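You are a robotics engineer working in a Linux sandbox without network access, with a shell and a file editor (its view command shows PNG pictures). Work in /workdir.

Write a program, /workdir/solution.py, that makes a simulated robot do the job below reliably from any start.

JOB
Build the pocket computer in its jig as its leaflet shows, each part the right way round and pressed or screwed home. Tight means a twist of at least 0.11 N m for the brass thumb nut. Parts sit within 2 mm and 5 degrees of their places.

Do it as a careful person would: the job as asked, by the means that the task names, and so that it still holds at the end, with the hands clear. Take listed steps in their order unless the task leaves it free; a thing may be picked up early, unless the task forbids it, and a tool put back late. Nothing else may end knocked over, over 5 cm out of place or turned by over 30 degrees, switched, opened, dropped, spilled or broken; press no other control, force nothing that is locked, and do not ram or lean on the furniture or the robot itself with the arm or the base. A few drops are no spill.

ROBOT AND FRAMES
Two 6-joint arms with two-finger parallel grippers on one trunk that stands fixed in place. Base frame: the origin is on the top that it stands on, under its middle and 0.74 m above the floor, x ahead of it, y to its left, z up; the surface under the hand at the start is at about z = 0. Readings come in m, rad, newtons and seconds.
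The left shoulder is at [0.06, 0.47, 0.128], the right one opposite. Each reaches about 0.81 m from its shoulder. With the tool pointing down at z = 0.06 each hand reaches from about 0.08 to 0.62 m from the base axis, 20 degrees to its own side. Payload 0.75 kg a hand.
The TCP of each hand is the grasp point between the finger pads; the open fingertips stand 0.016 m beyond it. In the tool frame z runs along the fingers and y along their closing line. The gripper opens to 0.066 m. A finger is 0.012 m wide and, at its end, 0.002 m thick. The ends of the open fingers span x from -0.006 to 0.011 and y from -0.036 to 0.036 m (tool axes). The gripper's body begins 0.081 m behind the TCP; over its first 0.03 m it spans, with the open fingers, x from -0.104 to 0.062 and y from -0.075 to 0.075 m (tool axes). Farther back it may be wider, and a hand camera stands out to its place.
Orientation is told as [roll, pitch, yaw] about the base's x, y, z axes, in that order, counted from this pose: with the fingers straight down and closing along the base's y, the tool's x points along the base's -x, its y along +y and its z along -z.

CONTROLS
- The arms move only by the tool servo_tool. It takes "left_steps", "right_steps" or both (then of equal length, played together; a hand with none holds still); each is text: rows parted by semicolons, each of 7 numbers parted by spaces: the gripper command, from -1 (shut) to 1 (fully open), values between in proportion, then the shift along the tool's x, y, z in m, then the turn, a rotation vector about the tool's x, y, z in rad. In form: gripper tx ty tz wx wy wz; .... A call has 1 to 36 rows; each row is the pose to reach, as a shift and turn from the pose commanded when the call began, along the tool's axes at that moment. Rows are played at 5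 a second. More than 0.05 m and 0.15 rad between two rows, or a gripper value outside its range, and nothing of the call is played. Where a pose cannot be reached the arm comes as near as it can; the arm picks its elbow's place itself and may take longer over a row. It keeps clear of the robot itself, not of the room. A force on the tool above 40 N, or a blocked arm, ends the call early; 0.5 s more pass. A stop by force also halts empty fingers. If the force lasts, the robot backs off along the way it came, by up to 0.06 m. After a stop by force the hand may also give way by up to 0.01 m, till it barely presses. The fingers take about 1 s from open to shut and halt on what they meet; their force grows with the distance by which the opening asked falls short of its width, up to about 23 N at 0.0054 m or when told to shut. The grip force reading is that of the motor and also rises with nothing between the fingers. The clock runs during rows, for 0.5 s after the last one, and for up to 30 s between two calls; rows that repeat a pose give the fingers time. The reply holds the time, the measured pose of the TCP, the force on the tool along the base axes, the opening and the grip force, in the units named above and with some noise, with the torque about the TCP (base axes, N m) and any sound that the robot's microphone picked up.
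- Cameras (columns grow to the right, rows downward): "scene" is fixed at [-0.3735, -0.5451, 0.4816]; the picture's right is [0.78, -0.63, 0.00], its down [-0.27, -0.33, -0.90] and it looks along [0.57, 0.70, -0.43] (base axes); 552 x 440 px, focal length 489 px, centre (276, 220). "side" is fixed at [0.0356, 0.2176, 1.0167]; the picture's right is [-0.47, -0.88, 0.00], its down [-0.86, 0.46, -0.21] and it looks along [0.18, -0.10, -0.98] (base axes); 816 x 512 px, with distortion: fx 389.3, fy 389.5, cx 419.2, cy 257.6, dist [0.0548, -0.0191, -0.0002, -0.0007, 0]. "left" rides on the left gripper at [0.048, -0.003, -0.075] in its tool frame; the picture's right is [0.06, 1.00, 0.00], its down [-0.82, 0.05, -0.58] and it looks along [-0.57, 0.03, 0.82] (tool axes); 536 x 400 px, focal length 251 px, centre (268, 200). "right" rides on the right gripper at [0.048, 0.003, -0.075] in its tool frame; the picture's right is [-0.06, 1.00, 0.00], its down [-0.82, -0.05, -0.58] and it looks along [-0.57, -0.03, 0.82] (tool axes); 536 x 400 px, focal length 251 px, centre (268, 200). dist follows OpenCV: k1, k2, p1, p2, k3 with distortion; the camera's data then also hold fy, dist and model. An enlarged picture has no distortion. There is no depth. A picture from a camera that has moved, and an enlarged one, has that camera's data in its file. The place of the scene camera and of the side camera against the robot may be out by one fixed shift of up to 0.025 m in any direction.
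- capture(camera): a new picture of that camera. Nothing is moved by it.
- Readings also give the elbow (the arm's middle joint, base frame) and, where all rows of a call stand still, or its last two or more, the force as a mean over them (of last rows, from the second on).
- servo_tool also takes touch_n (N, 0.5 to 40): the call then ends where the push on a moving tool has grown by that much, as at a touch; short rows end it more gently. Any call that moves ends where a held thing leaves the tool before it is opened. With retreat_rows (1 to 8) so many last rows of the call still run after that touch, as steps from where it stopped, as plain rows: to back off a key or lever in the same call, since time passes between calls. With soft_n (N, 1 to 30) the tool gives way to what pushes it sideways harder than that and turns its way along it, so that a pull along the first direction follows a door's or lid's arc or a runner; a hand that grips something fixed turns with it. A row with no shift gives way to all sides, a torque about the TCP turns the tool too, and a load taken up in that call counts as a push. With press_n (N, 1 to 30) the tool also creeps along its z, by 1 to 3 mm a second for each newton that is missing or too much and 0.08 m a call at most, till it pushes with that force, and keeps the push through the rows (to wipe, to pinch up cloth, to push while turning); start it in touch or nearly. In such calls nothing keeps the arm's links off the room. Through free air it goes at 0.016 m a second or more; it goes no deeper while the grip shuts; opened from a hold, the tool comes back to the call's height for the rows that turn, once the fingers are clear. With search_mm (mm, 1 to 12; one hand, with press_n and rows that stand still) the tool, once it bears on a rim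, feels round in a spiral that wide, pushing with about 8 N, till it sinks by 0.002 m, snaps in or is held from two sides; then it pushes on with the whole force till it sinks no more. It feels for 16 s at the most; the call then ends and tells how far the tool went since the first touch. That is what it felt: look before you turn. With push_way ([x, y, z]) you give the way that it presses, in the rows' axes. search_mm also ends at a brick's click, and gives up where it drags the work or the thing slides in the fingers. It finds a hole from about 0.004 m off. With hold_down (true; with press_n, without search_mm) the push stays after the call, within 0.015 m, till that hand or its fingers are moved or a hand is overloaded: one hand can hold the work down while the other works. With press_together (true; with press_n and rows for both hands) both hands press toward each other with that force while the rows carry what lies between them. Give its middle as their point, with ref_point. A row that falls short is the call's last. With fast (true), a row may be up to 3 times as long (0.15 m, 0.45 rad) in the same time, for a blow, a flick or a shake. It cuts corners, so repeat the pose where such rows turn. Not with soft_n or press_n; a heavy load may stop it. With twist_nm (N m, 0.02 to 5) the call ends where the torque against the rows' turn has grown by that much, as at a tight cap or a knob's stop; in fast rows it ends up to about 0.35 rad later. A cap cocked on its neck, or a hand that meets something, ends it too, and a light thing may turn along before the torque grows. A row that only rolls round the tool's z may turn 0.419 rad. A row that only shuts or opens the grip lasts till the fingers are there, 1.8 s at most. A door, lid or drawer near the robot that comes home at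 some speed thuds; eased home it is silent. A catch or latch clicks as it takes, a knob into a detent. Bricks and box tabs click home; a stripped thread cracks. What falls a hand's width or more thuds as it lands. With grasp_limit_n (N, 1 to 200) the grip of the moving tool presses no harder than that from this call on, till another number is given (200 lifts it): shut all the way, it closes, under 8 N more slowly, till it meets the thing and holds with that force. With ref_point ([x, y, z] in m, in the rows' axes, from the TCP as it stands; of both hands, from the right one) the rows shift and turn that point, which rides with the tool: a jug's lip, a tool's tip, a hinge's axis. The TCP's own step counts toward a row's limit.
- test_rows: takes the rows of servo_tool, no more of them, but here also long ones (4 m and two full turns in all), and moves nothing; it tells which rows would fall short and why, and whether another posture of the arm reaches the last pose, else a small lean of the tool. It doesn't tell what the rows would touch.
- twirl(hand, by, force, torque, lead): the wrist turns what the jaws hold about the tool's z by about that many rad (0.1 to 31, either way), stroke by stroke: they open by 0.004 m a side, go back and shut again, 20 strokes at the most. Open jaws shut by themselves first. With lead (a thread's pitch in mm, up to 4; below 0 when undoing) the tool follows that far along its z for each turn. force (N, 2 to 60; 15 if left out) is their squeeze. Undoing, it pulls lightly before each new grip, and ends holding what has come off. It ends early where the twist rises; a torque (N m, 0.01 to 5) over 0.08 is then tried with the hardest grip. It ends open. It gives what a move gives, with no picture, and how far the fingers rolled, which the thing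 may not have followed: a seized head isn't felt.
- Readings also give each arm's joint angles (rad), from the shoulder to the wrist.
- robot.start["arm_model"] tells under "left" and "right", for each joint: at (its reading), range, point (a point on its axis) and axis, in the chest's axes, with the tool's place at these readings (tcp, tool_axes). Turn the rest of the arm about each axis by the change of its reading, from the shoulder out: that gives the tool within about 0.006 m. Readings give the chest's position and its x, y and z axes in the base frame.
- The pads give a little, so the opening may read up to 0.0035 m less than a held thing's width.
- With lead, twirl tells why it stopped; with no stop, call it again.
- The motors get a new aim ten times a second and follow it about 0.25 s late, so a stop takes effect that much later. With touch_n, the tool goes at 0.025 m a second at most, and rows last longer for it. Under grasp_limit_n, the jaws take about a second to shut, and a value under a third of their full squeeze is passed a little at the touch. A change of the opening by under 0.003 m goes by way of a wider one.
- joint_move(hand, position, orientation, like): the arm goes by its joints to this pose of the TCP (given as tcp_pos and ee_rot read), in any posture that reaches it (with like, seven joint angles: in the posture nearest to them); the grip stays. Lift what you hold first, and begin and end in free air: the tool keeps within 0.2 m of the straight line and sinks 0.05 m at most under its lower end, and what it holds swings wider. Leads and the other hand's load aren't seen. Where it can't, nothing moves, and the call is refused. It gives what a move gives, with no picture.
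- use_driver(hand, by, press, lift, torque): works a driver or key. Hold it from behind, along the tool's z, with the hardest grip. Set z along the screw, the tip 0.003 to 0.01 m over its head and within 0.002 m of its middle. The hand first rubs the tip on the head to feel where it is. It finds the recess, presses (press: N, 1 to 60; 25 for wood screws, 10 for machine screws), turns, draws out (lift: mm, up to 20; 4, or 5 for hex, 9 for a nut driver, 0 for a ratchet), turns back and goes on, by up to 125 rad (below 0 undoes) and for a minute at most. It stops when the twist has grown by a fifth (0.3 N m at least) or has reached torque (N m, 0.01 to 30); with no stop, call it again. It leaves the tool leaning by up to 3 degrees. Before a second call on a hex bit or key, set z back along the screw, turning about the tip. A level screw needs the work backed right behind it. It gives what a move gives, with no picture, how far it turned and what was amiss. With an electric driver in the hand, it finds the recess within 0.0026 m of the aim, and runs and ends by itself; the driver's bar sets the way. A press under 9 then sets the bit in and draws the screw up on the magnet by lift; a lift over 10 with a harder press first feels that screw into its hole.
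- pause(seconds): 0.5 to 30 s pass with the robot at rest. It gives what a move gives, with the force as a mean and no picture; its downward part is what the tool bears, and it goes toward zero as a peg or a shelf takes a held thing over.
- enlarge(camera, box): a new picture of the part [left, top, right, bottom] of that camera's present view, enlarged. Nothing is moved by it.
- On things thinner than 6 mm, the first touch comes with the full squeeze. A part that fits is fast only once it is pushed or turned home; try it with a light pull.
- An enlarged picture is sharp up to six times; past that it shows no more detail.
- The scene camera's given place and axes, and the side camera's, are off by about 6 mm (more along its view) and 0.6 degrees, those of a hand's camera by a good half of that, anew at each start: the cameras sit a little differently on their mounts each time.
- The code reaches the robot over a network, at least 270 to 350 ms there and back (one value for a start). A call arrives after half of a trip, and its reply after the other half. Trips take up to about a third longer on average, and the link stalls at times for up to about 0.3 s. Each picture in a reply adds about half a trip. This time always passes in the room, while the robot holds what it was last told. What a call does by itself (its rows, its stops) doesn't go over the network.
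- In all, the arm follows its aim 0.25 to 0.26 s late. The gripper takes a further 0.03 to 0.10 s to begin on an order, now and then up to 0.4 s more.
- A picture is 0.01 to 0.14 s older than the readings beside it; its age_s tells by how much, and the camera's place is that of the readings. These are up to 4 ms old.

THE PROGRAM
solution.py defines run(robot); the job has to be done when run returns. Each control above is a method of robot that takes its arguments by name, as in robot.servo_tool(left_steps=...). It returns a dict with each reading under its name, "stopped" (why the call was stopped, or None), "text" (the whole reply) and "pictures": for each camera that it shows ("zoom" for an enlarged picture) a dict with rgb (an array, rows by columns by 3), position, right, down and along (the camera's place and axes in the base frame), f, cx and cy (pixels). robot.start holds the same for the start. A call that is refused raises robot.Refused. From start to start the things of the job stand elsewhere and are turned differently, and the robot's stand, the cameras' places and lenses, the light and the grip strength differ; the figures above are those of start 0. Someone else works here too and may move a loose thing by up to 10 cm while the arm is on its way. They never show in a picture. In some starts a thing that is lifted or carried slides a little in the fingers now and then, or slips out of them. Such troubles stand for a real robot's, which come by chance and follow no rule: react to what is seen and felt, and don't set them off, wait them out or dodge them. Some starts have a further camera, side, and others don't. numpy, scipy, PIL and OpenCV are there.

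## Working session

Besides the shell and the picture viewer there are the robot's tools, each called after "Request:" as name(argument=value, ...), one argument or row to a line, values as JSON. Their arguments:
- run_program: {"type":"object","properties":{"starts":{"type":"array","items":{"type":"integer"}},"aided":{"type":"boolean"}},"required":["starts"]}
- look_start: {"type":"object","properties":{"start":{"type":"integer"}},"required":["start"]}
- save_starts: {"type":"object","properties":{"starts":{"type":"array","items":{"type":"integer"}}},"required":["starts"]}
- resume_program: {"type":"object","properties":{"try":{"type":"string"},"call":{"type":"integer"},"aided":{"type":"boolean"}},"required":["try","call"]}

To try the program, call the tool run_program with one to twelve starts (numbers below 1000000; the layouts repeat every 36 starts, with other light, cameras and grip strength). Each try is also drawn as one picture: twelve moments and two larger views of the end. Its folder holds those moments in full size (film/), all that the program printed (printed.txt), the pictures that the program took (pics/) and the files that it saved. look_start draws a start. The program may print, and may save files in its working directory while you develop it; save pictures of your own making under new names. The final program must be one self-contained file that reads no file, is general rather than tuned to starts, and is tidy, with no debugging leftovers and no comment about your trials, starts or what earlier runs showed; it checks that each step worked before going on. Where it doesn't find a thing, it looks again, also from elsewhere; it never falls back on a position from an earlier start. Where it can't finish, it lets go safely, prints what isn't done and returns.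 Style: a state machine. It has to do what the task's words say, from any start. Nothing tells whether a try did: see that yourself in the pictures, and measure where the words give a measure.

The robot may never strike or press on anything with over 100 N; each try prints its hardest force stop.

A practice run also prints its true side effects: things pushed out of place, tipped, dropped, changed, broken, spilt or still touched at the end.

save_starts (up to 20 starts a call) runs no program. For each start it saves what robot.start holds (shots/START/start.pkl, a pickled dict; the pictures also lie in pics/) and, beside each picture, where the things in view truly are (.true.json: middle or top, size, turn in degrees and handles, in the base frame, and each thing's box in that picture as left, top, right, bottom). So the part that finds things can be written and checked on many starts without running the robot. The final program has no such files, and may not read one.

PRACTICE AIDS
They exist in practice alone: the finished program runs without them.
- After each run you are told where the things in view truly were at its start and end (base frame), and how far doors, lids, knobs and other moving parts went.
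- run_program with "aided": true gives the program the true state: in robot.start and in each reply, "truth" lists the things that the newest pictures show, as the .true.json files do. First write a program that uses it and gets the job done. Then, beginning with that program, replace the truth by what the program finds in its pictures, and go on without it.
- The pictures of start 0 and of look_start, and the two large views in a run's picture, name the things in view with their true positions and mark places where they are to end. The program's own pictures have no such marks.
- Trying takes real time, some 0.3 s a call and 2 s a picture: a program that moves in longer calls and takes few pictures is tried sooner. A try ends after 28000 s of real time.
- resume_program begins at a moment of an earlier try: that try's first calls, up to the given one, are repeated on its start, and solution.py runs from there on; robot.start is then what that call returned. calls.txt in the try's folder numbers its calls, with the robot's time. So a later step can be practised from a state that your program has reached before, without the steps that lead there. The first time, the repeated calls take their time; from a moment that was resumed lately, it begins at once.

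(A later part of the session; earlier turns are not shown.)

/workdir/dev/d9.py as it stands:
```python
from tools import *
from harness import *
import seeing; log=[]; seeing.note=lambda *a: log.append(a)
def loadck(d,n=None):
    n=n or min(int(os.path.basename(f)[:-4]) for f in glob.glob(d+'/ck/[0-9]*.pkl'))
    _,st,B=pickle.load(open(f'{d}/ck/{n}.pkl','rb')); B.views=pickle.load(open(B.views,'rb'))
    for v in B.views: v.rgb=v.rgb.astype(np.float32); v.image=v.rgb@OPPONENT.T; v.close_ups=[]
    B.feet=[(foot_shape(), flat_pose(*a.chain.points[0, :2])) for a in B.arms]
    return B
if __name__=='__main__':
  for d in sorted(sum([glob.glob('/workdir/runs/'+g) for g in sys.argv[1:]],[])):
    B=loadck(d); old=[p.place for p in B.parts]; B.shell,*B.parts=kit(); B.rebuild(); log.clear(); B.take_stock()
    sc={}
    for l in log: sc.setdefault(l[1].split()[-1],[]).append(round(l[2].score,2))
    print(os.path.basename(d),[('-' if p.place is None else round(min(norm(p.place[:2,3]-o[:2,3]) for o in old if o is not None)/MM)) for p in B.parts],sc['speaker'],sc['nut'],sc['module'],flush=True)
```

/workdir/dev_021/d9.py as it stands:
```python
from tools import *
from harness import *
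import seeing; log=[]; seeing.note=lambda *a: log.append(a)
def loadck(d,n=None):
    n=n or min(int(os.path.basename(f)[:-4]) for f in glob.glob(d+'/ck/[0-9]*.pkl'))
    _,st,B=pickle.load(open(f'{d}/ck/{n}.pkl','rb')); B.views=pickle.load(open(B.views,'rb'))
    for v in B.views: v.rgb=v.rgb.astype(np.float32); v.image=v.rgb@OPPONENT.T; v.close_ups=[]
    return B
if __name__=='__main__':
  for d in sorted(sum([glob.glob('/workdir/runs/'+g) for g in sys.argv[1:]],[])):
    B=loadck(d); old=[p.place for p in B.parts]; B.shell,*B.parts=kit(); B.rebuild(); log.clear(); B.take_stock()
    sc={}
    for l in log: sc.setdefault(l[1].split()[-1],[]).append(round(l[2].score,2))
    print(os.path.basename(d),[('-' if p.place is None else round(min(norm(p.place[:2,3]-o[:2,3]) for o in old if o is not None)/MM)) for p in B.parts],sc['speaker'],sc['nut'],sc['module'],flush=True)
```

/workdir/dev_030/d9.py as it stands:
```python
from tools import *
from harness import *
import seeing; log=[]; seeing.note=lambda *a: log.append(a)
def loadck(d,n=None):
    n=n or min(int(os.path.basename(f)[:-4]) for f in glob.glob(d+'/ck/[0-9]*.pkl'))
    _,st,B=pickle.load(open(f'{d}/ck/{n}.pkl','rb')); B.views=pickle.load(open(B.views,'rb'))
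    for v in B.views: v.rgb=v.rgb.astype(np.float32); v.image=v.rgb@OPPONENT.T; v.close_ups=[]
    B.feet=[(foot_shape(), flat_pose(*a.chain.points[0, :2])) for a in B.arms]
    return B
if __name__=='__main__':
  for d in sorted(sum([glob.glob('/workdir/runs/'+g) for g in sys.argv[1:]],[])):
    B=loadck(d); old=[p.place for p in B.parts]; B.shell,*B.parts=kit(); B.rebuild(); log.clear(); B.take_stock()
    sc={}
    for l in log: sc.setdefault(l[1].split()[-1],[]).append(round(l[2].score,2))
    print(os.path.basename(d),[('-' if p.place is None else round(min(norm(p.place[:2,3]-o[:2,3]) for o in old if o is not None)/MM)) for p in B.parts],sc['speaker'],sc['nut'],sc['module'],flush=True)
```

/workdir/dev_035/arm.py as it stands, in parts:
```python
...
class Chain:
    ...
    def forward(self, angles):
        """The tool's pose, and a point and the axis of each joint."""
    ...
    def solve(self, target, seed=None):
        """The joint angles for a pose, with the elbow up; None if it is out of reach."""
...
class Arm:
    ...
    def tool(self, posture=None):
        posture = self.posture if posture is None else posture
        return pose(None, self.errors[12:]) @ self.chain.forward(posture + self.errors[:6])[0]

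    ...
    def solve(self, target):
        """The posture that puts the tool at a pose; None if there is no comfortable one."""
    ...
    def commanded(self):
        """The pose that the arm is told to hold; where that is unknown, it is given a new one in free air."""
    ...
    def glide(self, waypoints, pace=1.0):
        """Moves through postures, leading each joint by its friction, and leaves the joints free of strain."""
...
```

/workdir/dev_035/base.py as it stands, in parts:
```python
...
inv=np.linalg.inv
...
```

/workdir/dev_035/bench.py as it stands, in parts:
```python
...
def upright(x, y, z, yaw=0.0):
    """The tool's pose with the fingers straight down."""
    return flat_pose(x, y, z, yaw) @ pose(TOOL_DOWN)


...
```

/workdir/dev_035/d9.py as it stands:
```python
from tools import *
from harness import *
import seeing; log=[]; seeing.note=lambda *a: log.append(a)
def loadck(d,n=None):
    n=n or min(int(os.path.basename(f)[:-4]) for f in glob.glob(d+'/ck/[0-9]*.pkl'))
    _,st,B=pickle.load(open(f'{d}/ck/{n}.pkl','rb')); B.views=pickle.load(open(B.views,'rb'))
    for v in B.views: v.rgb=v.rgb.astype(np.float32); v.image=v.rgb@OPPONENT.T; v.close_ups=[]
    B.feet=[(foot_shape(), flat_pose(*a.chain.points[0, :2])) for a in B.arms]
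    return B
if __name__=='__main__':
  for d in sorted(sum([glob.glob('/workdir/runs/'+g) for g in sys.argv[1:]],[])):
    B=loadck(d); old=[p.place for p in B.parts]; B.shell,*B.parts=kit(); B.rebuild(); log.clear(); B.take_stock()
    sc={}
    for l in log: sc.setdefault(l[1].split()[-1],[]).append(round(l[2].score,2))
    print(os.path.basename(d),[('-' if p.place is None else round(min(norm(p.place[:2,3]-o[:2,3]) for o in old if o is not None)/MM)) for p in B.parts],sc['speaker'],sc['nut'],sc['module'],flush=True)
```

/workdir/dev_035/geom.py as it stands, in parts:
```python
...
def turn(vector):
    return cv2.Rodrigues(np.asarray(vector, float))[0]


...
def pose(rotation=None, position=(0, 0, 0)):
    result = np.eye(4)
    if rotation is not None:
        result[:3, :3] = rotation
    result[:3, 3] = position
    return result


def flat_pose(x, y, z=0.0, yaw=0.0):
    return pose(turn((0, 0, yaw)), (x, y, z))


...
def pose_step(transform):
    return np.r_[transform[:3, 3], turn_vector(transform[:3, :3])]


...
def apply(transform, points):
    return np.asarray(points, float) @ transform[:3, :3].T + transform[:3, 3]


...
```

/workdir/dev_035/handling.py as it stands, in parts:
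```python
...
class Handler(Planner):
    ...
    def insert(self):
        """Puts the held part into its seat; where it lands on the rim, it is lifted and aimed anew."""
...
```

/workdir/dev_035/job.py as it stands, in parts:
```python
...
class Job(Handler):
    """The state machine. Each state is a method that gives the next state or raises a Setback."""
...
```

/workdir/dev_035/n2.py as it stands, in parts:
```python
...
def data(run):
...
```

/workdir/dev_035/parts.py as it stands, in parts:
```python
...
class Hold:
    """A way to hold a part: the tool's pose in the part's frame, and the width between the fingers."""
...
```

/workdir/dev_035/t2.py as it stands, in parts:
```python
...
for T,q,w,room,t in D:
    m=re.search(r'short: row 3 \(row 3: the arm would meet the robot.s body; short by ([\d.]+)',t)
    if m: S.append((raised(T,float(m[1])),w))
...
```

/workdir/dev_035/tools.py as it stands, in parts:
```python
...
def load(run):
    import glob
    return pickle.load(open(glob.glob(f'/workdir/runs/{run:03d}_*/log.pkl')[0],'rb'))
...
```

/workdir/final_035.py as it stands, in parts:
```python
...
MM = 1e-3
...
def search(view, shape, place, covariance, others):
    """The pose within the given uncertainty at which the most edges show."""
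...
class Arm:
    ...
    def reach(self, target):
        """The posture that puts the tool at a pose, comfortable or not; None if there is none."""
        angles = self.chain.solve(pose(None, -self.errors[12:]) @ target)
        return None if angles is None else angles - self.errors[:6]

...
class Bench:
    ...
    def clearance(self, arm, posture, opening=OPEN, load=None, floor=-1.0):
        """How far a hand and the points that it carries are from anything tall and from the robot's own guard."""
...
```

Request:
run_program(
  starts=[5072,68],
  aided=true,
)

```text
start 5072: the program ran to its end; ended at 205 s after 118 calls; force stops 0; side effects: none; picture: runs/036_start5072/film.png
truly, at the start (base frame, m): main board middle [0.101, -0.154, 0.005], turned -65.0 degrees; round speaker middle [0.273, -0.27, 0.006], turned 158.0 degrees; middle frame middle [0.154, 0.218, 0.012], turned -41.0 degrees; processor module middle [0.099, -0.36, 0.004], turned 122.0 degrees; copper heat sink middle [0.143, -0.035, 0.005], turned 118.0 degrees; lithium cell middle [0.462, 0.086, 0.009], turned 101.0 degrees; lithium cell middle [0.354, -0.08, 0.011], turned -171.0 degrees; brass thumb nut middle [0.216, -0.35, 0.006], turned -43.0 degrees; brass thumb nut middle [0.32, -0.222, 0.006], turned -48.0 degrees; screen unit middle [0.344, 0.205, 0.006], turned 96.0 degrees; keyboard unit middle [0.451, -0.262, 0.006], turned -136.0 degrees; back shell middle [0.245, 0.0, 0.023], turned -90.0 degrees; pocket computer leaflet middle [0.577, 0.052, 0.133], turned -92.0 degrees; yellow banana plug middle [0.241, -0.458, 0.006], turned -1.0 degrees; black banana plug middle [0.305, -0.483, 0.006], turned -1.0 degrees; red banana plug middle [0.175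, -0.438, 0.006], turned -1.0 degrees
truly, at the end (base frame, m): main board middle [0.275, -0.001, 0.018], turned -90.0 degrees; round speaker middle [0.273, -0.27, 0.006], turned 158.0 degrees; middle frame middle [0.154, 0.218, 0.012], turned -41.0 degrees; processor module middle [0.099, -0.36, 0.004], turned 122.0 degrees; copper heat sink middle [0.143, -0.035, 0.005], turned 118.0 degrees; lithium cell middle [0.462, 0.086, 0.009], turned 101.0 degrees; lithium cell middle [0.354, -0.08, 0.011], turned -171.0 degrees; brass thumb nut middle [0.216, -0.35, 0.006], turned -43.0 degrees; brass thumb nut middle [0.32, -0.222, 0.006], turned -48.0 degrees; screen unit middle [0.344, 0.205, 0.006], turned 96.0 degrees; keyboard unit middle [0.451, -0.262, 0.006], turned -136.0 degrees; yellow banana plug middle [0.241, -0.458, 0.006], turned -1.0 degrees; red banana plug middle [0.175, -0.438, 0.006], turned -1.0 degrees; black banana plug middle [0.305, -0.483, 0.006], turned -1.0 degrees; scorched board middle [0.25, 0.605, 0.008], turned -97.0 degrees; green banana plug middle [0.274, -0.628, 0.006], turned -1.0 degrees
Not done: processor module, copper heat sink, round speaker, lithium cell, lithium cell, middle frame, brass thumb nut, brass thumb nut, screen unit, keyboard unit (None).

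start 68: the program ran to its end; ended at 214 s after 127 calls; force stops 0; side effects: none; picture: runs/036_start68/film.png
truly, at the start (base frame, m): main board middle [0.101, -0.154, 0.005], turned -65.0 degrees; round speaker middle [0.273, -0.27, 0.006], turned 158.0 degrees; middle frame middle [0.155, 0.218, 0.012], turned -41.0 degrees; processor module middle [0.099, -0.36, 0.004], turned 122.0 degrees; copper heat sink middle [0.143, -0.035, 0.005], turned 118.0 degrees; lithium cell middle [0.462, 0.086, 0.009], turned 101.0 degrees; lithium cell middle [0.354, -0.08, 0.011], turned -171.0 degrees; brass thumb nut middle [0.216, -0.35, 0.006], turned -43.0 degrees; brass thumb nut middle [0.32, -0.223, 0.006], turned -48.0 degrees; screen unit middle [0.344, 0.205, 0.006], turned 96.0 degrees; keyboard unit middle [0.451, -0.263, 0.006], turned -136.0 degrees; back shell middle [0.245, 0.0, 0.023], turned -90.0 degrees; pocket computer leaflet middle [0.577, 0.052, 0.133], turned -92.0 degrees; black banana plug middle [0.305, -0.483, 0.006], turned -1.0 degrees; yellow banana plug middle [0.241, -0.458, 0.006], turned -1.0 degrees; red banana plug middle [0.175, -0.438, 0.006], turned -1.0 degrees
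truly, at the end (base frame, m): main board middle [0.275, 0.0, 0.018], turned -90.0 degrees; round speaker middle [0.273, -0.27, 0.006], turned 158.0 degrees; middle frame middle [0.155, 0.218, 0.012], turned -41.0 degrees; processor module middle [0.099, -0.36, 0.004], turned 122.0 degrees; copper heat sink middle [0.143, -0.035, 0.005], turned 118.0 degrees; lithium cell middle [0.462, 0.086, 0.009], turned 101.0 degrees; lithium cell middle [0.354, -0.08, 0.011], turned -171.0 degrees; brass thumb nut middle [0.216, -0.35, 0.006], turned -43.0 degrees; brass thumb nut middle [0.32, -0.223, 0.006], turned -48.0 degrees; screen unit middle [0.344, 0.205, 0.006], turned 96.0 degrees; keyboard unit middle [0.451, -0.263, 0.006], turned -136.0 degrees; yellow banana plug middle [0.241, -0.458, 0.006], turned -1.0 degrees; red banana plug middle [0.175, -0.438, 0.006], turned -1.0 degrees; black banana plug middle [0.305, -0.483, 0.006], turned -1.0 degrees; scorched board middle [0.25, 0.605, 0.008], turned -97.0 degrees; green banana plug middle [0.274, -0.628, 0.006], turned -1.0 degrees
Not done: processor module, copper heat sink, round speaker, lithium cell, lithium cell, middle frame, brass thumb nut, brass thumb nut, screen unit, keyboard unit (None).
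```

```bash
cd /workdir; cp final_035.py solution.py; for r in 5072 68; do echo == $r; tail -n 45 runs/036_start$r/out.txt | cut -c1-200 | sed 's/right hand would fall short//; s/the arm would meet the//'; ls runs/036_start$r/ck; done
```

```text
== 5072
#77 push 4 [ 0.01 -0.49 -0.78  0.06 -0.61  0.02] F[-3. -5.  2.] Mz 0.14 w49.0 
#78 push 4 [ 0.01 -0.37 -0.39 -0.06 -0.72 -0.09] F[-3. -6.  5.] Mz 0.06 w49.0 
#79 push 7 [ 0.1  -0.17  0.01 -0.06 -0.72 -0.09] F[-1. -1. 10.] Mz -0.05 w49.0 
#80 held main board [0.88 s0.98 n516 l0.79 v0.90 f1.0] [0.88 s0.98 n516 l0.79 v0.90 f1.0] [ 0.   -0.01  0.2  -0.01  0.48  0.01]  o025
#80 jig [0.00 s0.95 n461 l0.00 v0.00 f0.0] [ 0.51 -0.21 -0.24  0.05  0.1   0.08]  o026
#80 misfit [ 0.44 -0.15  0.    0.01 -0.16  0.01] 
#84 STATE State.PRESS main board 
#84 STATE State.INSPECT main board 
#85 jig [0.00 s0.98 n460 l0.00 v0.00 f0.0] [-0.15  0.17  0.28  0.1   0.09 -0.04]  o027
#85 INSPECT main board [0.86 s0.89 n393 l0.83 v0.99 f1.0] [ 0.35 -0.18  0.09  0.06 -0.03  0.01] 0  o028
#85 STATE State.NEXT_PART main board 
#85 STATE State.PLAN processor module 
#87 0 0 30 -29.66 -3.83 : row 8, 9, 10, 11, 12, 13, 14 (row 8:  robot's body; short by 0.015 m and 0.227 rad; no clear posture reaches the last pose fr
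#88 0 0 40 -24.17 -1.82 : row 8, 9, 10, 11, 12, 13, 14 (row 8:  robot's body; short by 0.015 m and 0.244 rad; no clear posture reaches the last pose fr
#89 0 0 50 -19.37 -0.84 : row 8, 9, 10, 11, 12, 13, 14 (row 8:  robot's body; short by 0.016 m and 0.279 rad; no clear posture reaches the last pose fr
#90 0 180 -30 -34.70 -6.16 : row 8, 9, 10, 11, 12, 13, 14 (row 8:  robot's body; short by 0.021 m and 0.157 rad; no clear posture reaches the last pose
#91 0 180 -40 -28.71 -3.41 : row 7, 8, 9, 10, 11, 12, 13, 14 (row 7:  robot's body; short by 0.003 m and 0.035 rad; no clear posture reaches the last p
#92 73 180 40 -30.62 -7.20 : row 7, 8, 9, 10, 11, 12, 13, 14 (row 7:  robot's body; short by 0.008 m and 0.035 rad; no clear posture reaches the last p
#93 73 180 50 -26.12 -6.66 : row 7, 8, 9, 10, 11, 12, 13, 14 (row 7:  robot's body; short by 0.011 m and 0.07 rad; no clear posture reaches the last po
#94 90 0 -20 -34.01 -4.28 : row 7, 8, 9, 10, 11, 12, 13, 14 (row 7:  robot's body; short by 0.004 m and 0.087 rad; no clear posture reaches the last po
#95 90 180 20 -28.04 -0.67 : row 8, 9, 10, 11, 12, 13, 14 (row 8:  robot's body; short by 0.019 m and 0.07 rad; no clear posture reaches the last pose 
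#96 90 180 30 -21.41 2.99 : row 8, 9, 10, 11, 12, 13, 14 (row 8:  robot's body; short by 0.018 m and 0.087 rad; no clear posture reaches the last pose 
#97 90 180 40 -15.52 5.56 : row 8, 9, 10, 11, 12, 13, 14 (row 8:  robot's body; short by 0.02 m and 0.122 rad; no clear posture reaches the last pose f
#98 90 180 50 -13.19 7.03 : row 8, 9, 10, 11, 12, 13, 14 (row 8:  robot's body; short by 0.02 m and 0.14 rad; no clear posture reaches the last pose fr
#99 -73 0 0 -31.45 -3.12 : row 8, 9, 10, 11, 12, 13, 14 (row 8:  robot's body; short by 0.01 m and 0.052 rad; no clear posture reaches the last pose fr
#100 -73 0 10 -23.05 4.42 : row 8, 9, 10, 11, 12, 13, 14 (row 8:  robot's body; short by 0.009 m and 0.052 rad; no clear posture reaches the last pose 
#101 -73 0 20 -15.29 9.82 : row 8, 9, 10, 11, 12, 13, 14 (row 8:  robot's body; short by 0.009 m and 0.052 rad; no clear posture reaches the last pose 
#102 -73 0 30 -8.27 14.11 : row 8, 9, 10, 11, 12, 13, 14 (row 8:  robot's body; short by 0.01 m and 0.07 rad; no clear posture reaches the last pose fr
#103 -73 0 40 -4.81 17.26 : row 8, 9, 10, 11, 12, 13, 14 (row 8:  robot's body; short by 0.01 m and 0.07 rad; another posture of the arm reaches the la
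#104 -73 0 50 -4.70 19.27 : row 8, 9, 10, 11, 12, 13, 14 (row 8:  robot's body; short by 0.01 m and 0.087 rad; another posture of the arm reaches the l
#105 -56 0 0 -19.77 -7.71 : row 12, 13, 14 (row 12:  robot's body; short by 0.014 m and 0.0 rad; no clear posture reaches the last pose from here; it d
#106 -56 0 10 -11.55 10.10 : row 13, 14 (row 13:  robot's body; short by 0.005 m and 0.0 rad; no clear posture reaches the last pose from here; it does
#107 -56 0 20 -3.92 19.46 every row is in reach 
#108 -56 0 30 3.01 23.90 every row is in reach 
#109 -56 0 40 4.06 27.21 every row is in reach 
#110 -56 0 50 4.17 29.38 every row is in reach 
#111 -56 0 -10 -31.72 -24.81 : row 9, 10, 11, 12, 13, 14 (row 9:  robot's body; short by 0.004 m and 0.0 rad; no clear posture reaches the last pose fr
#112 -28 0 0 -30.68 -3.56 : row 8, 9, 10, 11, 12, 13, 14 (row 8:  robot's body; short by 0.006 m and 0.052 rad; no clear posture reaches the last pose 
#113 -28 0 10 -22.28 5.04 : row 8, 9, 10, 11, 12, 13, 14 (row 8:  robot's body; short by 0.004 m and 0.035 rad; no clear posture reaches the last pose 
#114 -28 0 20 -14.51 10.47 : row 8, 9, 10, 11, 12, 13, 14 (row 8:  robot's body; short by 0.004 m and 0.035 rad; no clear posture reaches the last pose
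#115 -28 0 30 -7.48 14.78 : row 8, 9, 10, 11, 12, 13, 14 (row 8:  robot's body; short by 0.004 m and 0.052 rad; another posture of the arm reaches the 
#116 -28 0 40 -4.25 17.95 : row 8, 9, 10, 11, 12, 13, 14 (row 8:  robot's body; short by 0.005 m and 0.052 rad; another posture of the arm reaches the 
#117 -28 0 50 -4.14 19.97 : row 8, 9, 10, 11, 12, 13, 14 (row 8:  robot's body; short by 0.005 m and 0.07 rad; another posture of the arm reaches the l
#117 STATE State.FINISH processor module 
#118 END cpu 60.48 
52.pkl
66.pkl
85.pkl
views52.pkl
== 68
#86 push 7 [ 0.13  0.31  0.33  0.09 -0.42 -0.06] F[-1. -1.  9.] Mz -0.02 w49.2 
#87 held main board [0.88 s0.99 n620 l0.78 v0.96 f1.0] [0.88 s0.99 n618 l0.78 v0.96 f1.0] [-0.01 -0.    0.19  0.02  0.38 -0.  ]  o029
#87 jig [0.00 s0.94 n515 l0.00 v0.00 f0.0] [ 0.31 -0.42  0.24 -0.03 -0.01  0.01]  o030
#87 misfit [ 0.12 -0.04 -0.03  0.12 -0.12  0.03] 
#91 STATE State.PRESS main board 
#91 STATE State.INSPECT main board 
#92 jig [0.00 s0.98 n488 l0.00 v0.00 f0.0] [ 0.06  0.32 -0.2   0.09  0.05 -0.  ]  o031
#92 INSPECT main board [0.89 s0.96 n409 l0.83 v0.99 f1.0] [ 0.01 -0.12  0.08  0.11 -0.03  0.01] 0  o032
#92 STATE State.NEXT_PART main board 
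#92 STATE State.PLAN processor module 
#94 0 0 30 -29.47 -3.83 : row 8, 9, 10, 11, 12, 13, 14 (row 8:  robot's body; short by 0.015 m and 0.227 rad; no clear posture reaches the last pose fr
#95 0 0 40 -23.98 -1.80 : row 8, 9, 10, 11, 12, 13, 14 (row 8:  robot's body; short by 0.015 m and 0.244 rad; no clear posture reaches the last pose fr
#96 0 0 50 -19.17 -0.80 : row 8, 9, 10, 11, 12, 13, 14 (row 8:  robot's body; short by 0.015 m and 0.262 rad; no clear posture reaches the last pose fr
#97 0 180 -30 -34.51 -6.16 : row 8, 9, 10, 11, 12, 13, 14 (row 8:  robot's body; short by 0.02 m and 0.157 rad; no clear posture reaches the last pose 
#98 0 180 -40 -28.52 -3.40 : row 8, 9, 10, 11, 12, 13, 14 (row 8:  robot's body; short by 0.019 m and 0.209 rad; no clear posture reaches the last pose
#99 73 180 30 -34.97 -8.31 : row 7, 8, 9, 10, 11, 12, 13, 14 (row 7:  robot's body; short by 0.009 m and 0.035 rad; no clear posture reaches the last p
#100 73 180 40 -29.84 -6.74 : row 7, 8, 9, 10, 11, 12, 13, 14 (row 7:  robot's body; short by 0.01 m and 0.052 rad; no clear posture reaches the last p
#101 73 180 50 -25.30 -6.14 : row 7, 8, 9, 10, 11, 12, 13, 14 (row 7:  robot's body; short by 0.012 m and 0.07 rad; no clear posture reaches the last p
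#102 90 0 -20 -33.32 -3.92 : row 7, 8, 9, 10, 11, 12, 13, 14 (row 7:  robot's body; short by 0.004 m and 0.087 rad; no clear posture reaches the last p
#103 90 180 10 -34.66 -5.05 : row 8, 9, 10, 11, 12, 13, 14 (row 8:  robot's body; short by 0.019 m and 0.07 rad; no clear posture reaches the last pose
#104 90 180 20 -27.32 -0.27 : row 8, 9, 10, 11, 12, 13, 14 (row 8:  robot's body; short by 0.018 m and 0.07 rad; no clear posture reaches the last pose
#105 90 180 30 -20.66 3.44 : row 8, 9, 10, 11, 12, 13, 14 (row 8:  robot's body; short by 0.019 m and 0.087 rad; no clear posture reaches the last pose
#106 90 180 40 -14.75 6.05 : row 8, 9, 10, 11, 12, 13, 14 (row 8:  robot's body; short by 0.019 m and 0.122 rad; no clear posture reaches the last pose
#107 90 180 50 -12.46 7.57 : row 7, 8, 9, 10, 11, 12, 13, 14 (row 7:  robot's body; short by 0.004 m and 0.017 rad; no clear posture reaches the last p
#108 -73 0 0 -30.76 -2.93 : row 8, 9, 10, 11, 12, 13, 14 (row 8:  robot's body; short by 0.011 m and 0.052 rad; no clear posture reaches the last pose 
#109 -73 0 10 -22.36 4.82 : row 8, 9, 10, 11, 12, 13, 14 (row 8:  robot's body; short by 0.009 m and 0.052 rad; no clear posture reaches the last pose 
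#110 -73 0 20 -14.58 10.26 : row 8, 9, 10, 11, 12, 13, 14 (row 8:  robot's body; short by 0.009 m and 0.052 rad; no clear posture reaches the last pose
#111 -73 0 30 -7.54 14.59 : row 8, 9, 10, 11, 12, 13, 14 (row 8:  robot's body; short by 0.01 m and 0.07 rad; no clear posture reaches the last pose fr
#112 -73 0 40 -4.06 17.77 : row 8, 9, 10, 11, 12, 13, 14 (row 8:  robot's body; short by 0.01 m and 0.07 rad; another posture of the arm reaches the la
#113 -73 0 50 -3.95 19.81 : row 8, 9, 10, 11, 12, 13, 14 (row 8:  robot's body; short by 0.01 m and 0.087 rad; another posture of the arm reaches the l
#114 -56 0 0 -19.08 -7.42 : row 11, 12, 13, 14 (row 11:  robot's body; short by 0.006 m and 0.0 rad; no clear posture reaches the last pose from here; 
#115 -56 0 10 -10.86 10.42 : row 13, 14 (row 13:  robot's body; short by 0.006 m and 0.0 rad; no clear posture reaches the last pose from here; it does
#116 -56 0 20 -3.22 19.91 every row is in reach 
#117 -56 0 30 3.72 24.37 every row is in reach 
#118 -56 0 40 4.81 27.72 every row is in reach 
#119 -56 0 50 4.92 29.92 every row is in reach 
#120 -56 0 -10 -31.23 -24.54 : row 9, 10, 11, 12, 13, 14 (row 9:  robot's body; short by 0.005 m and 0.0 rad; no clear posture reaches the last pose fr
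#121 -28 0 0 -30.46 -3.09 : row 8, 9, 10, 11, 12, 13, 14 (row 8:  robot's body; short by 0.006 m and 0.052 rad; no clear posture reaches the last pose 
#122 -28 0 10 -22.05 5.09 : row 8, 9, 10, 11, 12, 13, 14 (row 8:  robot's body; short by 0.004 m and 0.035 rad; no clear posture reaches the last pose 
#123 -28 0 20 -14.27 10.54 : row 8, 9, 10, 11, 12, 13, 14 (row 8:  robot's body; short by 0.003 m and 0.035 rad; no clear posture reaches the last pose
#124 -28 0 30 -7.22 14.88 : row 8, 9, 10, 11, 12, 13, 14 (row 8:  robot's body; short by 0.004 m and 0.035 rad; another posture of the arm reaches the 
#125 -28 0 40 -3.83 18.07 : row 8, 9, 10, 11, 12, 13, 14 (row 8:  robot's body; short by 0.005 m and 0.052 rad; another posture of the arm reaches the 
#126 -28 0 50 -3.72 20.13 : row 8, 9, 10, 11, 12, 13, 14 (row 8:  robot's body; short by 0.005 m and 0.07 rad; another posture of the arm reaches the l
#126 STATE State.FINISH processor module 
#127 END cpu 61.47 
52.pkl
66.pkl
92.pkl
views52.pkl
```

```bash
cd /workdir; cat > dev/sol_guard.py <<'EOF'
import sys; sys.path.insert(0,'/workdir/dev')
from harness import *
import itertools,re
def run(robot):
    B=Job(robot); out=[]; t0=time.time()
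    B.leaflet.place=flat_pose(5,5)
    a=B.arms[1]
    a.glide([a.solve(upright(.17,-.27,.16,0))])
    cmd=a.commanded(); foot=a.chain.points[0]*(1,1,0); az=70
    u=np.array([math.cos(az*DEG),math.sin(az*DEG),0])
    for z,op,off,tilt,flip in itertools.product((1.5,25,65),(0,.036,.062),(0,25,-50,90),(0,25,45),(0,1)):
        if flip and (op==.036 or z==25 or tilt==0 and off==90): continue
        h=Hold(z,az+off+180*flip,28,0)
        tip=apply(h.tool,FINGERTIP)
        R=turn(np.cross(UP,u)*tilt*DEG)@h.tool[:3,:3]
        T0=pose(R,foot+tip-R@FINGERTIP)
        far=pose(None,.22*u)@T0; q=a.solve(far)
        if q is None or abs(q[5])>3: continue
        Q=list(np.linspace(a.posture,q,9)[1:])
        steps=[pose_step(inv(cmd)@a.chain.forward(k)[0]) for k in Q]+[pose_step(inv(cmd)@pose(None,r*u)@T0) for r in np.arange(.2,.059,-.02)]
        for p,s in zip(steps,steps[1:]):
            if norm(s[3:]-p[3:])>3: s[3:]*=1-2*math.pi/norm(s[3:])
        rows=';'.join(' '.join(f'{v:.5f}' for v in (2*op/OPEN-1,*s)) for s in steps)
        try: t=robot.test_rows(**{a.hand+'_steps':rows})['text']
        except robot.Refused as e: t='REF '+str(e)
        out.append((z,op,off,tilt,flip,T0,u,t))
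    pickle.dump(out,open('guard.pkl','wb'))
    print(len(out),time.time()-t0)
EOF
cp dev/sol_guard.py solution.py
```

```text
(no output)
```

Request:
run_program(
  starts=[0],
  aided=true,
)

```text
start 0: the program ran to its end; ended at 56 s after 142 calls; force stops 0; side effects: none; picture: runs/037_start0/film.png
truly, at the start (base frame, m): main board middle [0.314, -0.174, 0.005], turned -98.0 degrees; round speaker middle [0.109, -0.263, 0.006], turned 160.0 degrees; middle frame middle [0.063, 0.25, 0.012], turned -134.0 degrees; processor module middle [0.396, -0.195, 0.004], turned -115.0 degrees; copper heat sink middle [0.122, 0.003, 0.005], turned -98.0 degrees; lithium cell middle [0.375, 0.19, 0.013], turned -90.0 degrees; lithium cell middle [0.426, 0.141, 0.009], turned 124.0 degrees; brass thumb nut middle [0.224, -0.006, 0.006], turned 151.0 degrees; brass thumb nut middle [0.275, -0.012, 0.006], turned -44.0 degrees; screen unit middle [0.392, 0.336, 0.006], turned -105.0 degrees; keyboard unit middle [0.381, -0.019, 0.006], turned 123.0 degrees; back shell middle [0.245, 0.15, 0.023], turned -90.0 degrees; pocket computer leaflet middle [0.572, 0.048, 0.133], turned -92.0 degrees; yellow banana plug middle [0.241, -0.308, 0.006], turned -1.0 degrees; black banana plug middle [0.305, -0.333, 0.006], turned -1.0 degrees; red banana plug middle [0.175, -0.288, 0.006], turned -1.0 degrees
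truly, at the end (base frame, m): main board middle [0.314, -0.174, 0.005], turned -98.0 degrees; round speaker middle [0.109, -0.263, 0.006], turned 160.0 degrees; middle frame middle [0.063, 0.25, 0.012], turned -134.0 degrees; processor module middle [0.396, -0.195, 0.004], turned -115.0 degrees; copper heat sink middle [0.122, 0.003, 0.005], turned -98.0 degrees; lithium cell middle [0.375, 0.19, 0.013], turned -90.0 degrees; lithium cell middle [0.426, 0.141, 0.009], turned 124.0 degrees; brass thumb nut middle [0.224, -0.006, 0.006], turned 151.0 degrees; brass thumb nut middle [0.275, -0.012, 0.006], turned -44.0 degrees; screen unit middle [0.392, 0.336, 0.006], turned -105.0 degrees; keyboard unit middle [0.381, -0.019, 0.006], turned 123.0 degrees; red banana plug middle [0.175, -0.288, 0.006], turned -1.0 degrees; yellow banana plug middle [0.241, -0.308, 0.006], turned -1.0 degrees; black banana plug middle [0.305, -0.333, 0.006], turned -1.0 degrees; back shell middle [0.245, 0.15, 0.023], turned -90.0 degrees; blue banana plug middle [0.208, -0.488, 0.006], turned -1.0 degrees
140 102.30608773231506
```

```bash
cd /workdir; cp final_035.py solution.py; cat > dev/q1.py <<'EOF'
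from d9 import *
import re
B=loadck('/workdir/runs/036_start5072',85); a=B.arms[1]; a.errors[:]=0; B.leaflet.place=flat_pose(5,5); B.jig.place=None
O=pickle.load(open('/workdir/runs/037_start0/guard.pkl','rb')); R=np.arange(.2,.059,-.02); data=[]
for z,op,off,tilt,flip,T0,u,t in O:
    m=re.search(r'\(row (\d+): ([^;]*); short by ([\d.]+) m and ([\d.]+)',t)
    if not m: print(z,op,off,tilt,flip,t[:60]); continue
    k=int(m[1])-9
    r=R[k]+float(m[3]) if k>=0 else None
    mod=None
    for x in np.arange(.25,.05,-.001):
        q=a.reach(pose(None,x*u)@T0)
        if q is None or B.clearance(a,q,op)<0: mod=x; break
    print(z,op,off,tilt,flip,'r',r and round(r/MM),'model',mod and round(mod/MM),'diff',r and mod and round((r-mod)/MM),m[2] if 'body' not in m[2] else '',m[4] if m[4]!='0.0' else '')
    if r: data.append((z,op,off,tilt,flip,pose(None,r*u)@T0,m[2]))
pickle.dump(data,open('/workdir/dev/guard_data.pkl','wb'))
EOF
cd dev; python q1.py
```

```text
1.5 0 0 0 0 r 145 model 132 diff 13  
1.5 0 0 25 0 r 106 model 109 diff -3  
1.5 0 0 45 0 r 93 model 107 diff -14  
1.5 0 25 0 0 r 148 model 150 diff -2  
1.5 0 25 0 1 r 157 model 171 diff -14  
1.5 0 25 25 0 r 119 model 124 diff -5  
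1.5 0 25 25 1 r 124 model 131 diff -7  
1.5 0 25 45 0 r 109 model 108 diff 1  
1.5 0 25 45 1 r 111 model 112 diff -1  
1.5 0 -50 0 0 r 170 model 167 diff 3  
1.5 0 -50 0 1 r 175 model 173 diff 2  
1.5 0 -50 25 0 r 138 model 139 diff -1  
1.5 0 -50 25 1 r 144 model 144 diff 0  
1.5 0 -50 45 0 r 126 model 118 diff 8  
1.5 0 -50 45 1 r 129 model 122 diff 7  
1.5 0 90 0 0 r 170 model 182 diff -12  
1.5 0 90 25 0 r 141 model 152 diff -11  
1.5 0 90 25 1 r 140 model 152 diff -12  
1.5 0 90 45 0 r 130 model 127 diff 3  
1.5 0 90 45 1 r 129 model 127 diff 2  
1.5 0.036 0 0 0 r 145 model 132 diff 13  
1.5 0.036 0 25 0 r 106 model 109 diff -3  
1.5 0.036 0 45 0 r 93 model 105 diff -12  
1.5 0.036 25 0 0 r 148 model 150 diff -2  
1.5 0.036 25 25 0 r 119 model 124 diff -5  
1.5 0.036 25 45 0 r 109 model 111 diff -2  
1.5 0.036 -50 0 0 r 170 model 167 diff 3  
1.5 0.036 -50 25 0 r 138 model 139 diff -1  
1.5 0.036 -50 45 0 r 126 model 118 diff 8  
1.5 0.036 90 0 0 r 170 model 182 diff -12  
1.5 0.036 90 25 0 r 141 model 152 diff -11  
1.5 0.036 90 45 0 r 130 model 127 diff 3  
1.5 0.062 0 0 0 r 145 model 132 diff 13  
1.5 0.062 0 25 0 r 106 model 109 diff -3  
1.5 0.062 0 45 0 r 93 model 101 diff -8  
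1.5 0.062 25 0 0 r 148 model 150 diff -2  
1.5 0.062 25 0 1 r 157 model 171 diff -14  
1.5 0.062 25 25 0 r 119 model 124 diff -5  
1.5 0.062 25 25 1 r 124 model 131 diff -7  
1.5 0.062 25 45 0 r 109 model 113 diff -4  
1.5 0.062 25 45 1 r 111 model 112 diff -1  
1.5 0.062 -50 0 0 r 170 model 167 diff 3  
1.5 0.062 -50 0 1 r 175 model 173 diff 2  
1.5 0.062 -50 25 0 r 138 model 139 diff -1  
1.5 0.062 -50 25 1 r 144 model 144 diff 0  
1.5 0.062 -50 45 0 r 126 model 123 diff 3  
1.5 0.062 -50 45 1 r 129 model 123 diff 6  
1.5 0.062 90 0 0 r 170 model 182 diff -12  
1.5 0.062 90 25 0 r 141 model 152 diff -11  
1.5 0.062 90 25 1 r 140 model 152 diff -12  
1.5 0.062 90 45 0 r 130 model 131 diff -1  
1.5 0.062 90 45 1 r 129 model 131 diff -2  
25 0 0 0 0 r 128 model 132 diff -4  
25 0 0 25 0 r 113 model 109 diff 4  
25 0 0 45 0 r 111 model 107 diff 4  
25 0 25 0 0 r 148 model 144 diff 4  
25 0 25 25 0 r 122 model 118 diff 4  
25 0 25 45 0 r 118 model 108 diff 10  
25 0 -50 0 0 r 168 model 161 diff 7  
25 0 -50 25 0 r 138 model 132 diff 6  
25 0 -50 45 0 r 131 model 111 diff 20  
25 0 90 0 0 r 168 model 176 diff -8  
25 0 90 25 0 r 141 model 143 diff -2  
25 0 90 45 0 r 134 model 119 diff 15  
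25 0.036 0 0 0 r 128 model 132 diff -4  
25 0.036 0 25 0 r 113 model 107 diff 6  
25 0.036 0 45 0 r 111 model 105 diff 6  
25 0.036 25 0 0 r 148 model 144 diff 4  
25 0.036 25 25 0 r 122 model 118 diff 4  
25 0.036 25 45 0 r 118 model 111 diff 7  
25 0.036 -50 0 0 r 168 model 161 diff 7  
25 0.036 -50 25 0 r 138 model 132 diff 6  
25 0.036 -50 45 0 r 131 model 111 diff 20  
25 0.036 90 0 0 r 168 model 176 diff -8  
25 0.036 90 25 0 r 141 model 143 diff -2  
25 0.036 90 45 0 r 134 model 119 diff 15  
25 0.062 0 0 0 r 128 model 132 diff -4  
25 0.062 0 25 0 r 113 model 104 diff 9  
25 0.062 0 45 0 r 111 model 101 diff 10  
25 0.062 25 0 0 r 148 model 144 diff 4  
25 0.062 25 25 0 r 122 model 118 diff 4  
25 0.062 25 45 0 r 118 model 102 diff 16  
25 0.062 -50 0 0 r 168 model 161 diff 7  
25 0.062 -50 25 0 r 138 model 132 diff 6  
25 0.062 -50 45 0 r 131 model 111 diff 20  
25 0.062 90 0 0 r 168 model 176 diff -8  
25 0.062 90 25 0 r 141 model 143 diff -2  
25 0.062 90 45 0 r 134 model 119 diff 15  
65 0 0 0 0 r 118 model 125 diff -7  
65 0 0 25 0 r 115 model 84 diff 31  
65 0 0 45 0 r 114 model 76 diff 38  
65 0 25 0 0 r 130 model 121 diff 9  
65 0 25 0 1 r 135 model 149 diff -14  
65 0 25 25 0 r 122 model 95 diff 27  
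65 0 25 25 1 r 123 model 100 diff 23  
65 0 25 45 0 r 118 model 82 diff 36  
65 0 25 45 1 r 119 model 84 diff 35  
65 0 -50 0 0 r 147 model 139 diff 8  
65 0 -50 0 1 r 150 model 145 diff 5  
65 0 -50 25 0 r 138 model 106 diff 32  
65 0 -50 25 1 r 138 model 110 diff 28  
65 0 -50 45 0 r 129 model 87 diff 42  
65 0 -50 45 1 r 129 model 89 diff 40  
65 0 90 0 0 r 150 model 154 diff -4  
65 0 90 25 0 r 141 model 116 diff 25  
65 0 90 25 1 r 140 model 116 diff 24  
65 0 90 45 0 r 124 model 91 diff 33  
65 0 90 45 1 r 121 model 91 diff 30  
65 0.036 0 0 0 r 118 model 125 diff -7  
65 0.036 0 25 0 r 115 model 84 diff 31  
65 0.036 0 45 0 r 114 model 76 diff 38  
65 0.036 25 0 0 r 130 model 121 diff 9  
65 0.036 25 25 0 r 122 model 95 diff 27  
65 0.036 25 45 0 r 118 model 82 diff 36  
65 0.036 -50 0 0 r 147 model 139 diff 8  
65 0.036 -50 25 0 r 138 model 106 diff 32  
65 0.036 -50 45 0 r 129 model 87 diff 42  
65 0.036 90 0 0 r 150 model 154 diff -4  
65 0.036 90 25 0 r 141 model 116 diff 25  
65 0.036 90 45 0 r 124 model 91 diff 33  
65 0.062 0 0 0 r 118 model 125 diff -7  
65 0.062 0 25 0 r 115 model 84 diff 31  
65 0.062 0 45 0 r 114 model 76 diff 38  
65 0.062 25 0 0 r 130 model 121 diff 9  
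65 0.062 25 0 1 r 135 model 149 diff -14  
65 0.062 25 25 0 r 122 model 95 diff 27  
65 0.062 25 25 1 r 123 model 100 diff 23  
65 0.062 25 45 0 r 118 model 82 diff 36  
65 0.062 25 45 1 r 119 model 84 diff 35  
65 0.062 -50 0 0 r 147 model 139 diff 8  
65 0.062 -50 0 1 r 150 model 145 diff 5  
65 0.062 -50 25 0 r 138 model 106 diff 32  
65 0.062 -50 25 1 r 138 model 110 diff 28  
65 0.062 -50 45 0 r 129 model 87 diff 42  
65 0.062 -50 45 1 r 129 model 89 diff 40  
65 0.062 90 0 0 r 150 model 154 diff -4  
65 0.062 90 25 0 r 141 model 116 diff 25  
65 0.062 90 25 1 r 140 model 116 diff 24  
65 0.062 90 45 0 r 124 model 96 diff 28  
65 0.062 90 45 1 r 121 model 96 diff 25  
```

```bash
cd /workdir; find runs -maxdepth 2 -name '*.pkl' ! -name log.pkl | head -20; grep -l "test_rows" runs/*/solution.py; grep -l -i "least_squares" dev/*.py
```

```text
runs/008_start0/cal.pkl
runs/036_start5072/oracle.pkl
runs/031_start0/mast.pkl
runs/037_start0/guard.pkl
runs/036_start68/oracle.pkl
runs/008_start21/cal.pkl
runs/008_start1/cal.pkl
runs/015_start13/bodymap.pkl
runs/017_start32/tr.pkl
runs/008_start30/cal.pkl
runs/032_start0/mast.pkl
runs/008_start14/cal.pkl
runs/008_start4/cal.pkl
runs/004_start7/solution.py
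runs/015_start13/solution.py
runs/017_start32/solution.py
runs/031_start0/solution.py
runs/032_start0/solution.py
runs/036_start5072/solution.py
runs/036_start68/solution.py
runs/037_start0/solution.py
dev/b2.py
dev/t2.py
dev/t3.py
```

```bash
cd /workdir; cat runs/015_start13/solution.py runs/017_start32/solution.py; cat dev/t2.py dev/t3.py; python -c "
import pickle
for f in ('runs/015_start13/bodymap.pkl','runs/017_start32/tr.pkl'):
    o=pickle.load(open(f,'rb')); print(len(o)); print(o[0]); print(o[len(o)//2])
"
```

```text
import sys; sys.path.insert(0,'/workdir/dev')
from harness import *
def bodymap(B,count):
    rng=np.random.default_rng(1); out=[]
    a=B.arms[1]; B.arm=a; B.travel(a,a.solve(upright(0.22,-0.3,0.16))); c=a.commanded()
    while len(out)<count:
        r=rng.uniform(.10,.18); az=rng.uniform(20,110)*DEG; p=a.chain.points[0,:2]+r*np.array([math.cos(az),math.sin(az)])
        h=Hold(0,rng.uniform(0,360),28,rng.choice([0,0,10,-10,20,-20,30,-30]),FINGERTIP)
        tool=flat_pose(*p,rng.choice([0,.005,.07]))@h.tool; q=a.solve(tool)
        if q is None or abs(q[5])>2.8: continue
        up=a.solve(flat_pose(.06*math.cos(az),.06*math.sin(az),.02)@tool)
        if up is None or abs(up[5])>2.9: continue
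        Q=list(np.linspace(a.posture,up,9)[1:])+list(np.linspace(up,q,5)[1:])
        rows=';'.join(' '.join(f'{v:.5f}' for v in (1,*pose_step(inv(c)@a.chain.forward(k)[0]))) for k in Q)
        try: t=H.robot.robot.test_rows(right_steps=rows)['text']
        except H.robot.Refused as e: t='refused '+str(e)
        out.append((Q,t))
    pickle.dump(out,open('bodymap.pkl','wb'))
class X(Job):
    def watch_work(self):
        r=super().watch_work(); truth(self.part.name); return r
    def inspect(self):
        try: super().inspect()
        finally: truth(self.part.name)
    def on_finish(self):
        super().on_finish(); bodymap(self,400); return State.DONE
    def screw(self):
        a=self.arm; self.part.place=self.seat_of(self.part); first=self.part is self.parts[7]
        def roll(t,tag):
            try: a.roll(t)
            except Setback as e:
                note('stop',e); a.set_opening(.025); a.commanded(); return False
            note(tag,t,'lag',1e3*(t-a.clockwise*a.posture[5]),a); truth(self.part.name); return True
        if not first:
            for k in range(9):
                self.regrip(5)
                if not all(roll(t,f'light{k}') for t in (0,STROKE)): break
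        for f in ((8,12,16,200) if first else (200,)):
            self.regrip(f)
            for t in ((.01,.02,.03,.04,.06,.1,.2,.4,.8) if first else (.01,.02,.03,.04,.05,.06,.08,.1,.13,.16,.2,.25,.3,.4,.5,.7,1,1.5,2,3)):
                if not roll(t-STROKE,f'tight{f}'): break
def run(robot): play(robot,X)
import sys; sys.path.insert(0,'/workdir/dev')
from harness import *
def run(robot):
    B=Job(robot); a=B.arms[1]; rng=np.random.default_rng(1); out=[]
    a.glide([a.solve(upright(.22,-.30,.12))])
    cmd=a.commanded()
    for k in range(900):
        ang=rng.uniform(20,110)*DEG; r=rng.uniform(.09,.2); p=np.array([.06+r*math.cos(ang),-.47+r*math.sin(ang),.016])
        yaw=rng.uniform(-math.pi,math.pi); tilt=rng.choice([0,10,20,30,40,-10,-20,-30,-40])*DEG
        R=turn((0,0,yaw))@turn((0,tilt,0))@TOOL_DOWN
        T=pose(R,p); q=a.solve(T)
        if q is None: continue
        w=rng.choice([.0,.025,.04,.06]); room=B.clearance(a,q,w)
        if not -.05<room<.025: continue
        mid=pose(R,(.24,-.28,.12))
        rows=";".join(" ".join(f"{v:.5f}" for v in (2*w/OPEN-1,*pose_step(inv(cmd)@X))) for X in (mid,raised(T,.08),T))
        try: t=robot.test_rows(right_steps=rows)['text']
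        except robot.Refused as e: t='REF '+str(e)
        out.append((T,q,w,room,t))
    pickle.dump(out,open('tr.pkl','wb'))
    for o in out[:6]: print(round(o[3]*1e3),o[4][:400])
    print(len(out))
from d6 import *
import re
from scipy.optimize import least_squares
np.set_printoptions(precision=1,suppress=True,linewidth=200)
D=pickle.load(open('/workdir/runs/017_start32/tr.pkl','rb'))
S=[];OK=[]
for T,q,w,room,t in D:
    m=re.search(r'short: row 3 \(row 3: the arm would meet the robot.s body; short by ([\d.]+)',t)
    if m: S.append((raised(T,float(m[1])),w))
    elif 'short' not in t: OK.append((T,w))
print(len(S),len(OK))
foot=np.array([.06,-.47,0])
for T,w in sorted(S,key=lambda s:math.atan2(*(inv(s[0])[:3,:3]@(foot-s[0][:3,3]))[1::-1])):
    d=foot-T[:3,3]; d[2]=0; dt=T[:3,:3].T@d/norm(d)
    print(f'{math.atan2(dt[1],dt[0])/DEG:.0f}/{math.asin(dt[2])/DEG:.0f} r{norm(d)*1e3:.0f} z{T[2,3]*1e3:.0f} a{math.atan2(-d[1],-d[0])/DEG:.0f} w{w*1e3:.0f}',end=' | ')
print('\nOK')
for T,w in sorted(OK,key=lambda s:math.atan2(*(inv(s[0])[:3,:3]@(foot-s[0][:3,3]))[1::-1])):
    d=foot-T[:3,3]; d[2]=0; dt=T[:3,:3].T@d/norm(d)
    print(f'{math.atan2(dt[1],dt[0])/DEG:.0f}/{math.asin(dt[2])/DEG:.0f} r{norm(d)*1e3:.0f} a{math.atan2(-d[1],-d[0])/DEG:.0f} w{w*1e3:.0f}',end=' | ')
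from d6 import *
import re
from scipy.optimize import least_squares
np.set_printoptions(precision=1,suppress=True,linewidth=200)
D=pickle.load(open('/workdir/runs/017_start32/tr.pkl','rb'))
S=[];OK=[]
for T,q,w,room,t in D:
    m=re.search(r'short: row 3 \(row 3: the arm would meet the robot.s body; short by ([\d.]+)',t)
    if m and float(m[1])<.072: S.append((raised(T,float(m[1])),w))
    elif 'short' not in t: OK.append((T,w))
foot=np.array([.06,-.47,0])
def gap(p,T,H):
    c=apply(T,H[:,:3]); return (segment_distance(c,foot,foot+UP*p[1]*MM)-H[:,3]-p[0]*MM).min()/MM
def res(p,H): return np.r_[[gap(p,T,H) for T,w in S],[min(gap(p,T,H),0) for T,w in OK]]
r=least_squares(res,[100,40],args=(HAND_SPHERES,),loss='soft_l1',f_scale=3); print(r.x,np.percentile(r.fun[:len(S)],[0,5,25,50,75,95,100]),r.fun[len(S):].min())
def HH(p): return np.array([(p[2],p[3],p[4],p[5]),(p[2],-p[3],p[4],p[5]),(p[6],0,p[7],p[8]),(p[9],0,p[10],p[11]),(0,0,p[12],p[13])])*MM
best=None
rng=np.random.default_rng(0)
for k in range(6):
    p0=np.array([100,50,0,55,-88,30,-60,-100,30,30,-80,25,-30,20])+rng.normal(size=14)*10*(k>0)
    r=least_squares(lambda p:np.r_[res(p,HH(p)),(p-p0)*.02],p0,loss='soft_l1',f_scale=3)
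    print(r.x,np.percentile(r.fun[:len(S)],[0,5,25,50,75,95,100]),r.fun[len(S):-14].min().round(1))
400
([array([ 0.90685315, -0.34662701,  2.19544606,  0.02398878,  1.31562008,
        0.75427223]), array([ 0.99535398, -0.3138862 ,  2.20082033,  0.06064312,  1.33238102,
        0.71806661]), array([ 1.0838548 , -0.2811454 ,  2.2061946 ,  0.09729746,  1.34914196,
        0.681861  ]), array([ 1.17235563, -0.24840459,  2.21156887,  0.1339518 ,  1.36590291,
        0.64565538]), array([ 1.26085646, -0.21566378,  2.21694314,  0.17060614,  1.38266385,
        0.60944976]), array([ 1.34935728, -0.18292298,  2.22231741,  0.20726048,  1.39942479,
        0.57324415]), array([ 1.43785811, -0.15018217,  2.22769168,  0.24391481,  1.41618573,
        0.53703853]), array([ 1.52635894, -0.11744136,  2.23306596,  0.28056915,  1.43294667,
        0.50083291]), array([ 1.50511803, -0.15236116,  2.28826594,  0.27171669,  1.4182681 ,
        0.47806964]), array([ 1.48387712, -0.18728096,  2.34346591,  0.26286423,  1.40358952,
        0.45530636]), array([ 1.46263621, -0.22220076,  2.39866589,  0.25401177,  1.38891094,
        0.43254309]), array([ 1.4413953 , -0.25712057,  2.45386587,  0.24515931,  1.37423237,
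        0.40977981])], 'every row is in reach')
([array([ 0.8296339 , -0.3701532 ,  2.24164036, -0.03798134,  1.24706611,
        0.55943285]), array([ 0.84091547, -0.36093859,  2.29320893, -0.06329713,  1.19527309,
        0.32838784]), array([ 0.85219704, -0.35172397,  2.34477751, -0.08861291,  1.14348007,
        0.09734284]), array([ 0.86347862, -0.34250936,  2.39634608, -0.11392869,  1.09168704,
       -0.13370216]), array([ 0.87476019, -0.33329475,  2.44791466, -0.13924448,  1.03989402,
       -0.36474716]), array([ 0.88604177, -0.32408013,  2.49948323, -0.16456026,  0.988101  ,
       -0.59579216]), array([ 0.89732334, -0.31486552,  2.55105181, -0.18987605,  0.93630797,
       -0.82683717]), array([ 0.90860491, -0.30565091,  2.60262038, -0.21519183,  0.88451495,
       -1.05788217]), array([ 0.93219669, -0.34580555,  2.65490532, -0.21421625,  0.87606988,
       -1.03334704]), array([ 0.95578846, -0.38596019,  2.70719025, -0.21324067,  0.8676248 ,
       -1.00881191]), array([ 0.97938024, -0.42611484,  2.75947519, -0.21226508,  0.85917973,
       -0.98427677]), array([ 1.00297201, -0.46626948,  2.81176012, -0.2112895 ,  0.85073466,
       -0.95974164])], "right hand would fall short: row 9, 10, 11, 12 (row 9: the arm would meet the robot's body; short by 0.008 m and 0.0 rad; no clear posture reaches the last pose from here)")
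536
(array([[ 0.35931652, -0.88316927, -0.30150236,  0.15126554],
       [-0.67654691, -0.46905441,  0.56769026, -0.36840842],
       [-0.64278761,  0.        , -0.76604444,  0.016     ],
       [ 0.        ,  0.        ,  0.        ,  1.        ]]), array([-0.07723595, -0.16104503,  2.81248966,  0.68423876,  1.03064627,
       -2.66030076]), np.float64(0.025), np.float64(-0.04703909318440805), "right hand would fall short: row 2, 3 (row 2: the arm would meet the robot's body; short by 0.009 m and 0.0 rad; no clear posture reaches the last pose from here)")
(array([[ 0.85615031, -0.15058397, -0.49429861,  0.1430924 ],
       [-0.13040954, -0.98859722,  0.07529198, -0.38928706],
       [-0.5       ,  0.        , -0.8660254 ,  0.016     ],
       [ 0.        ,  0.        ,  0.        ,  1.        ]]), array([ 0.34675804, -0.13333229,  2.6558017 ,  0.27026965,  1.10293772,
       -2.82649053]), np.float64(0.025), np.float64(-0.018474230327716515), "right hand would fall short: row 2, 3 (row 2: the arm would meet the robot's body; short by 0.031 m and 0.0 rad; no clear posture reaches the last pose from here)")
```

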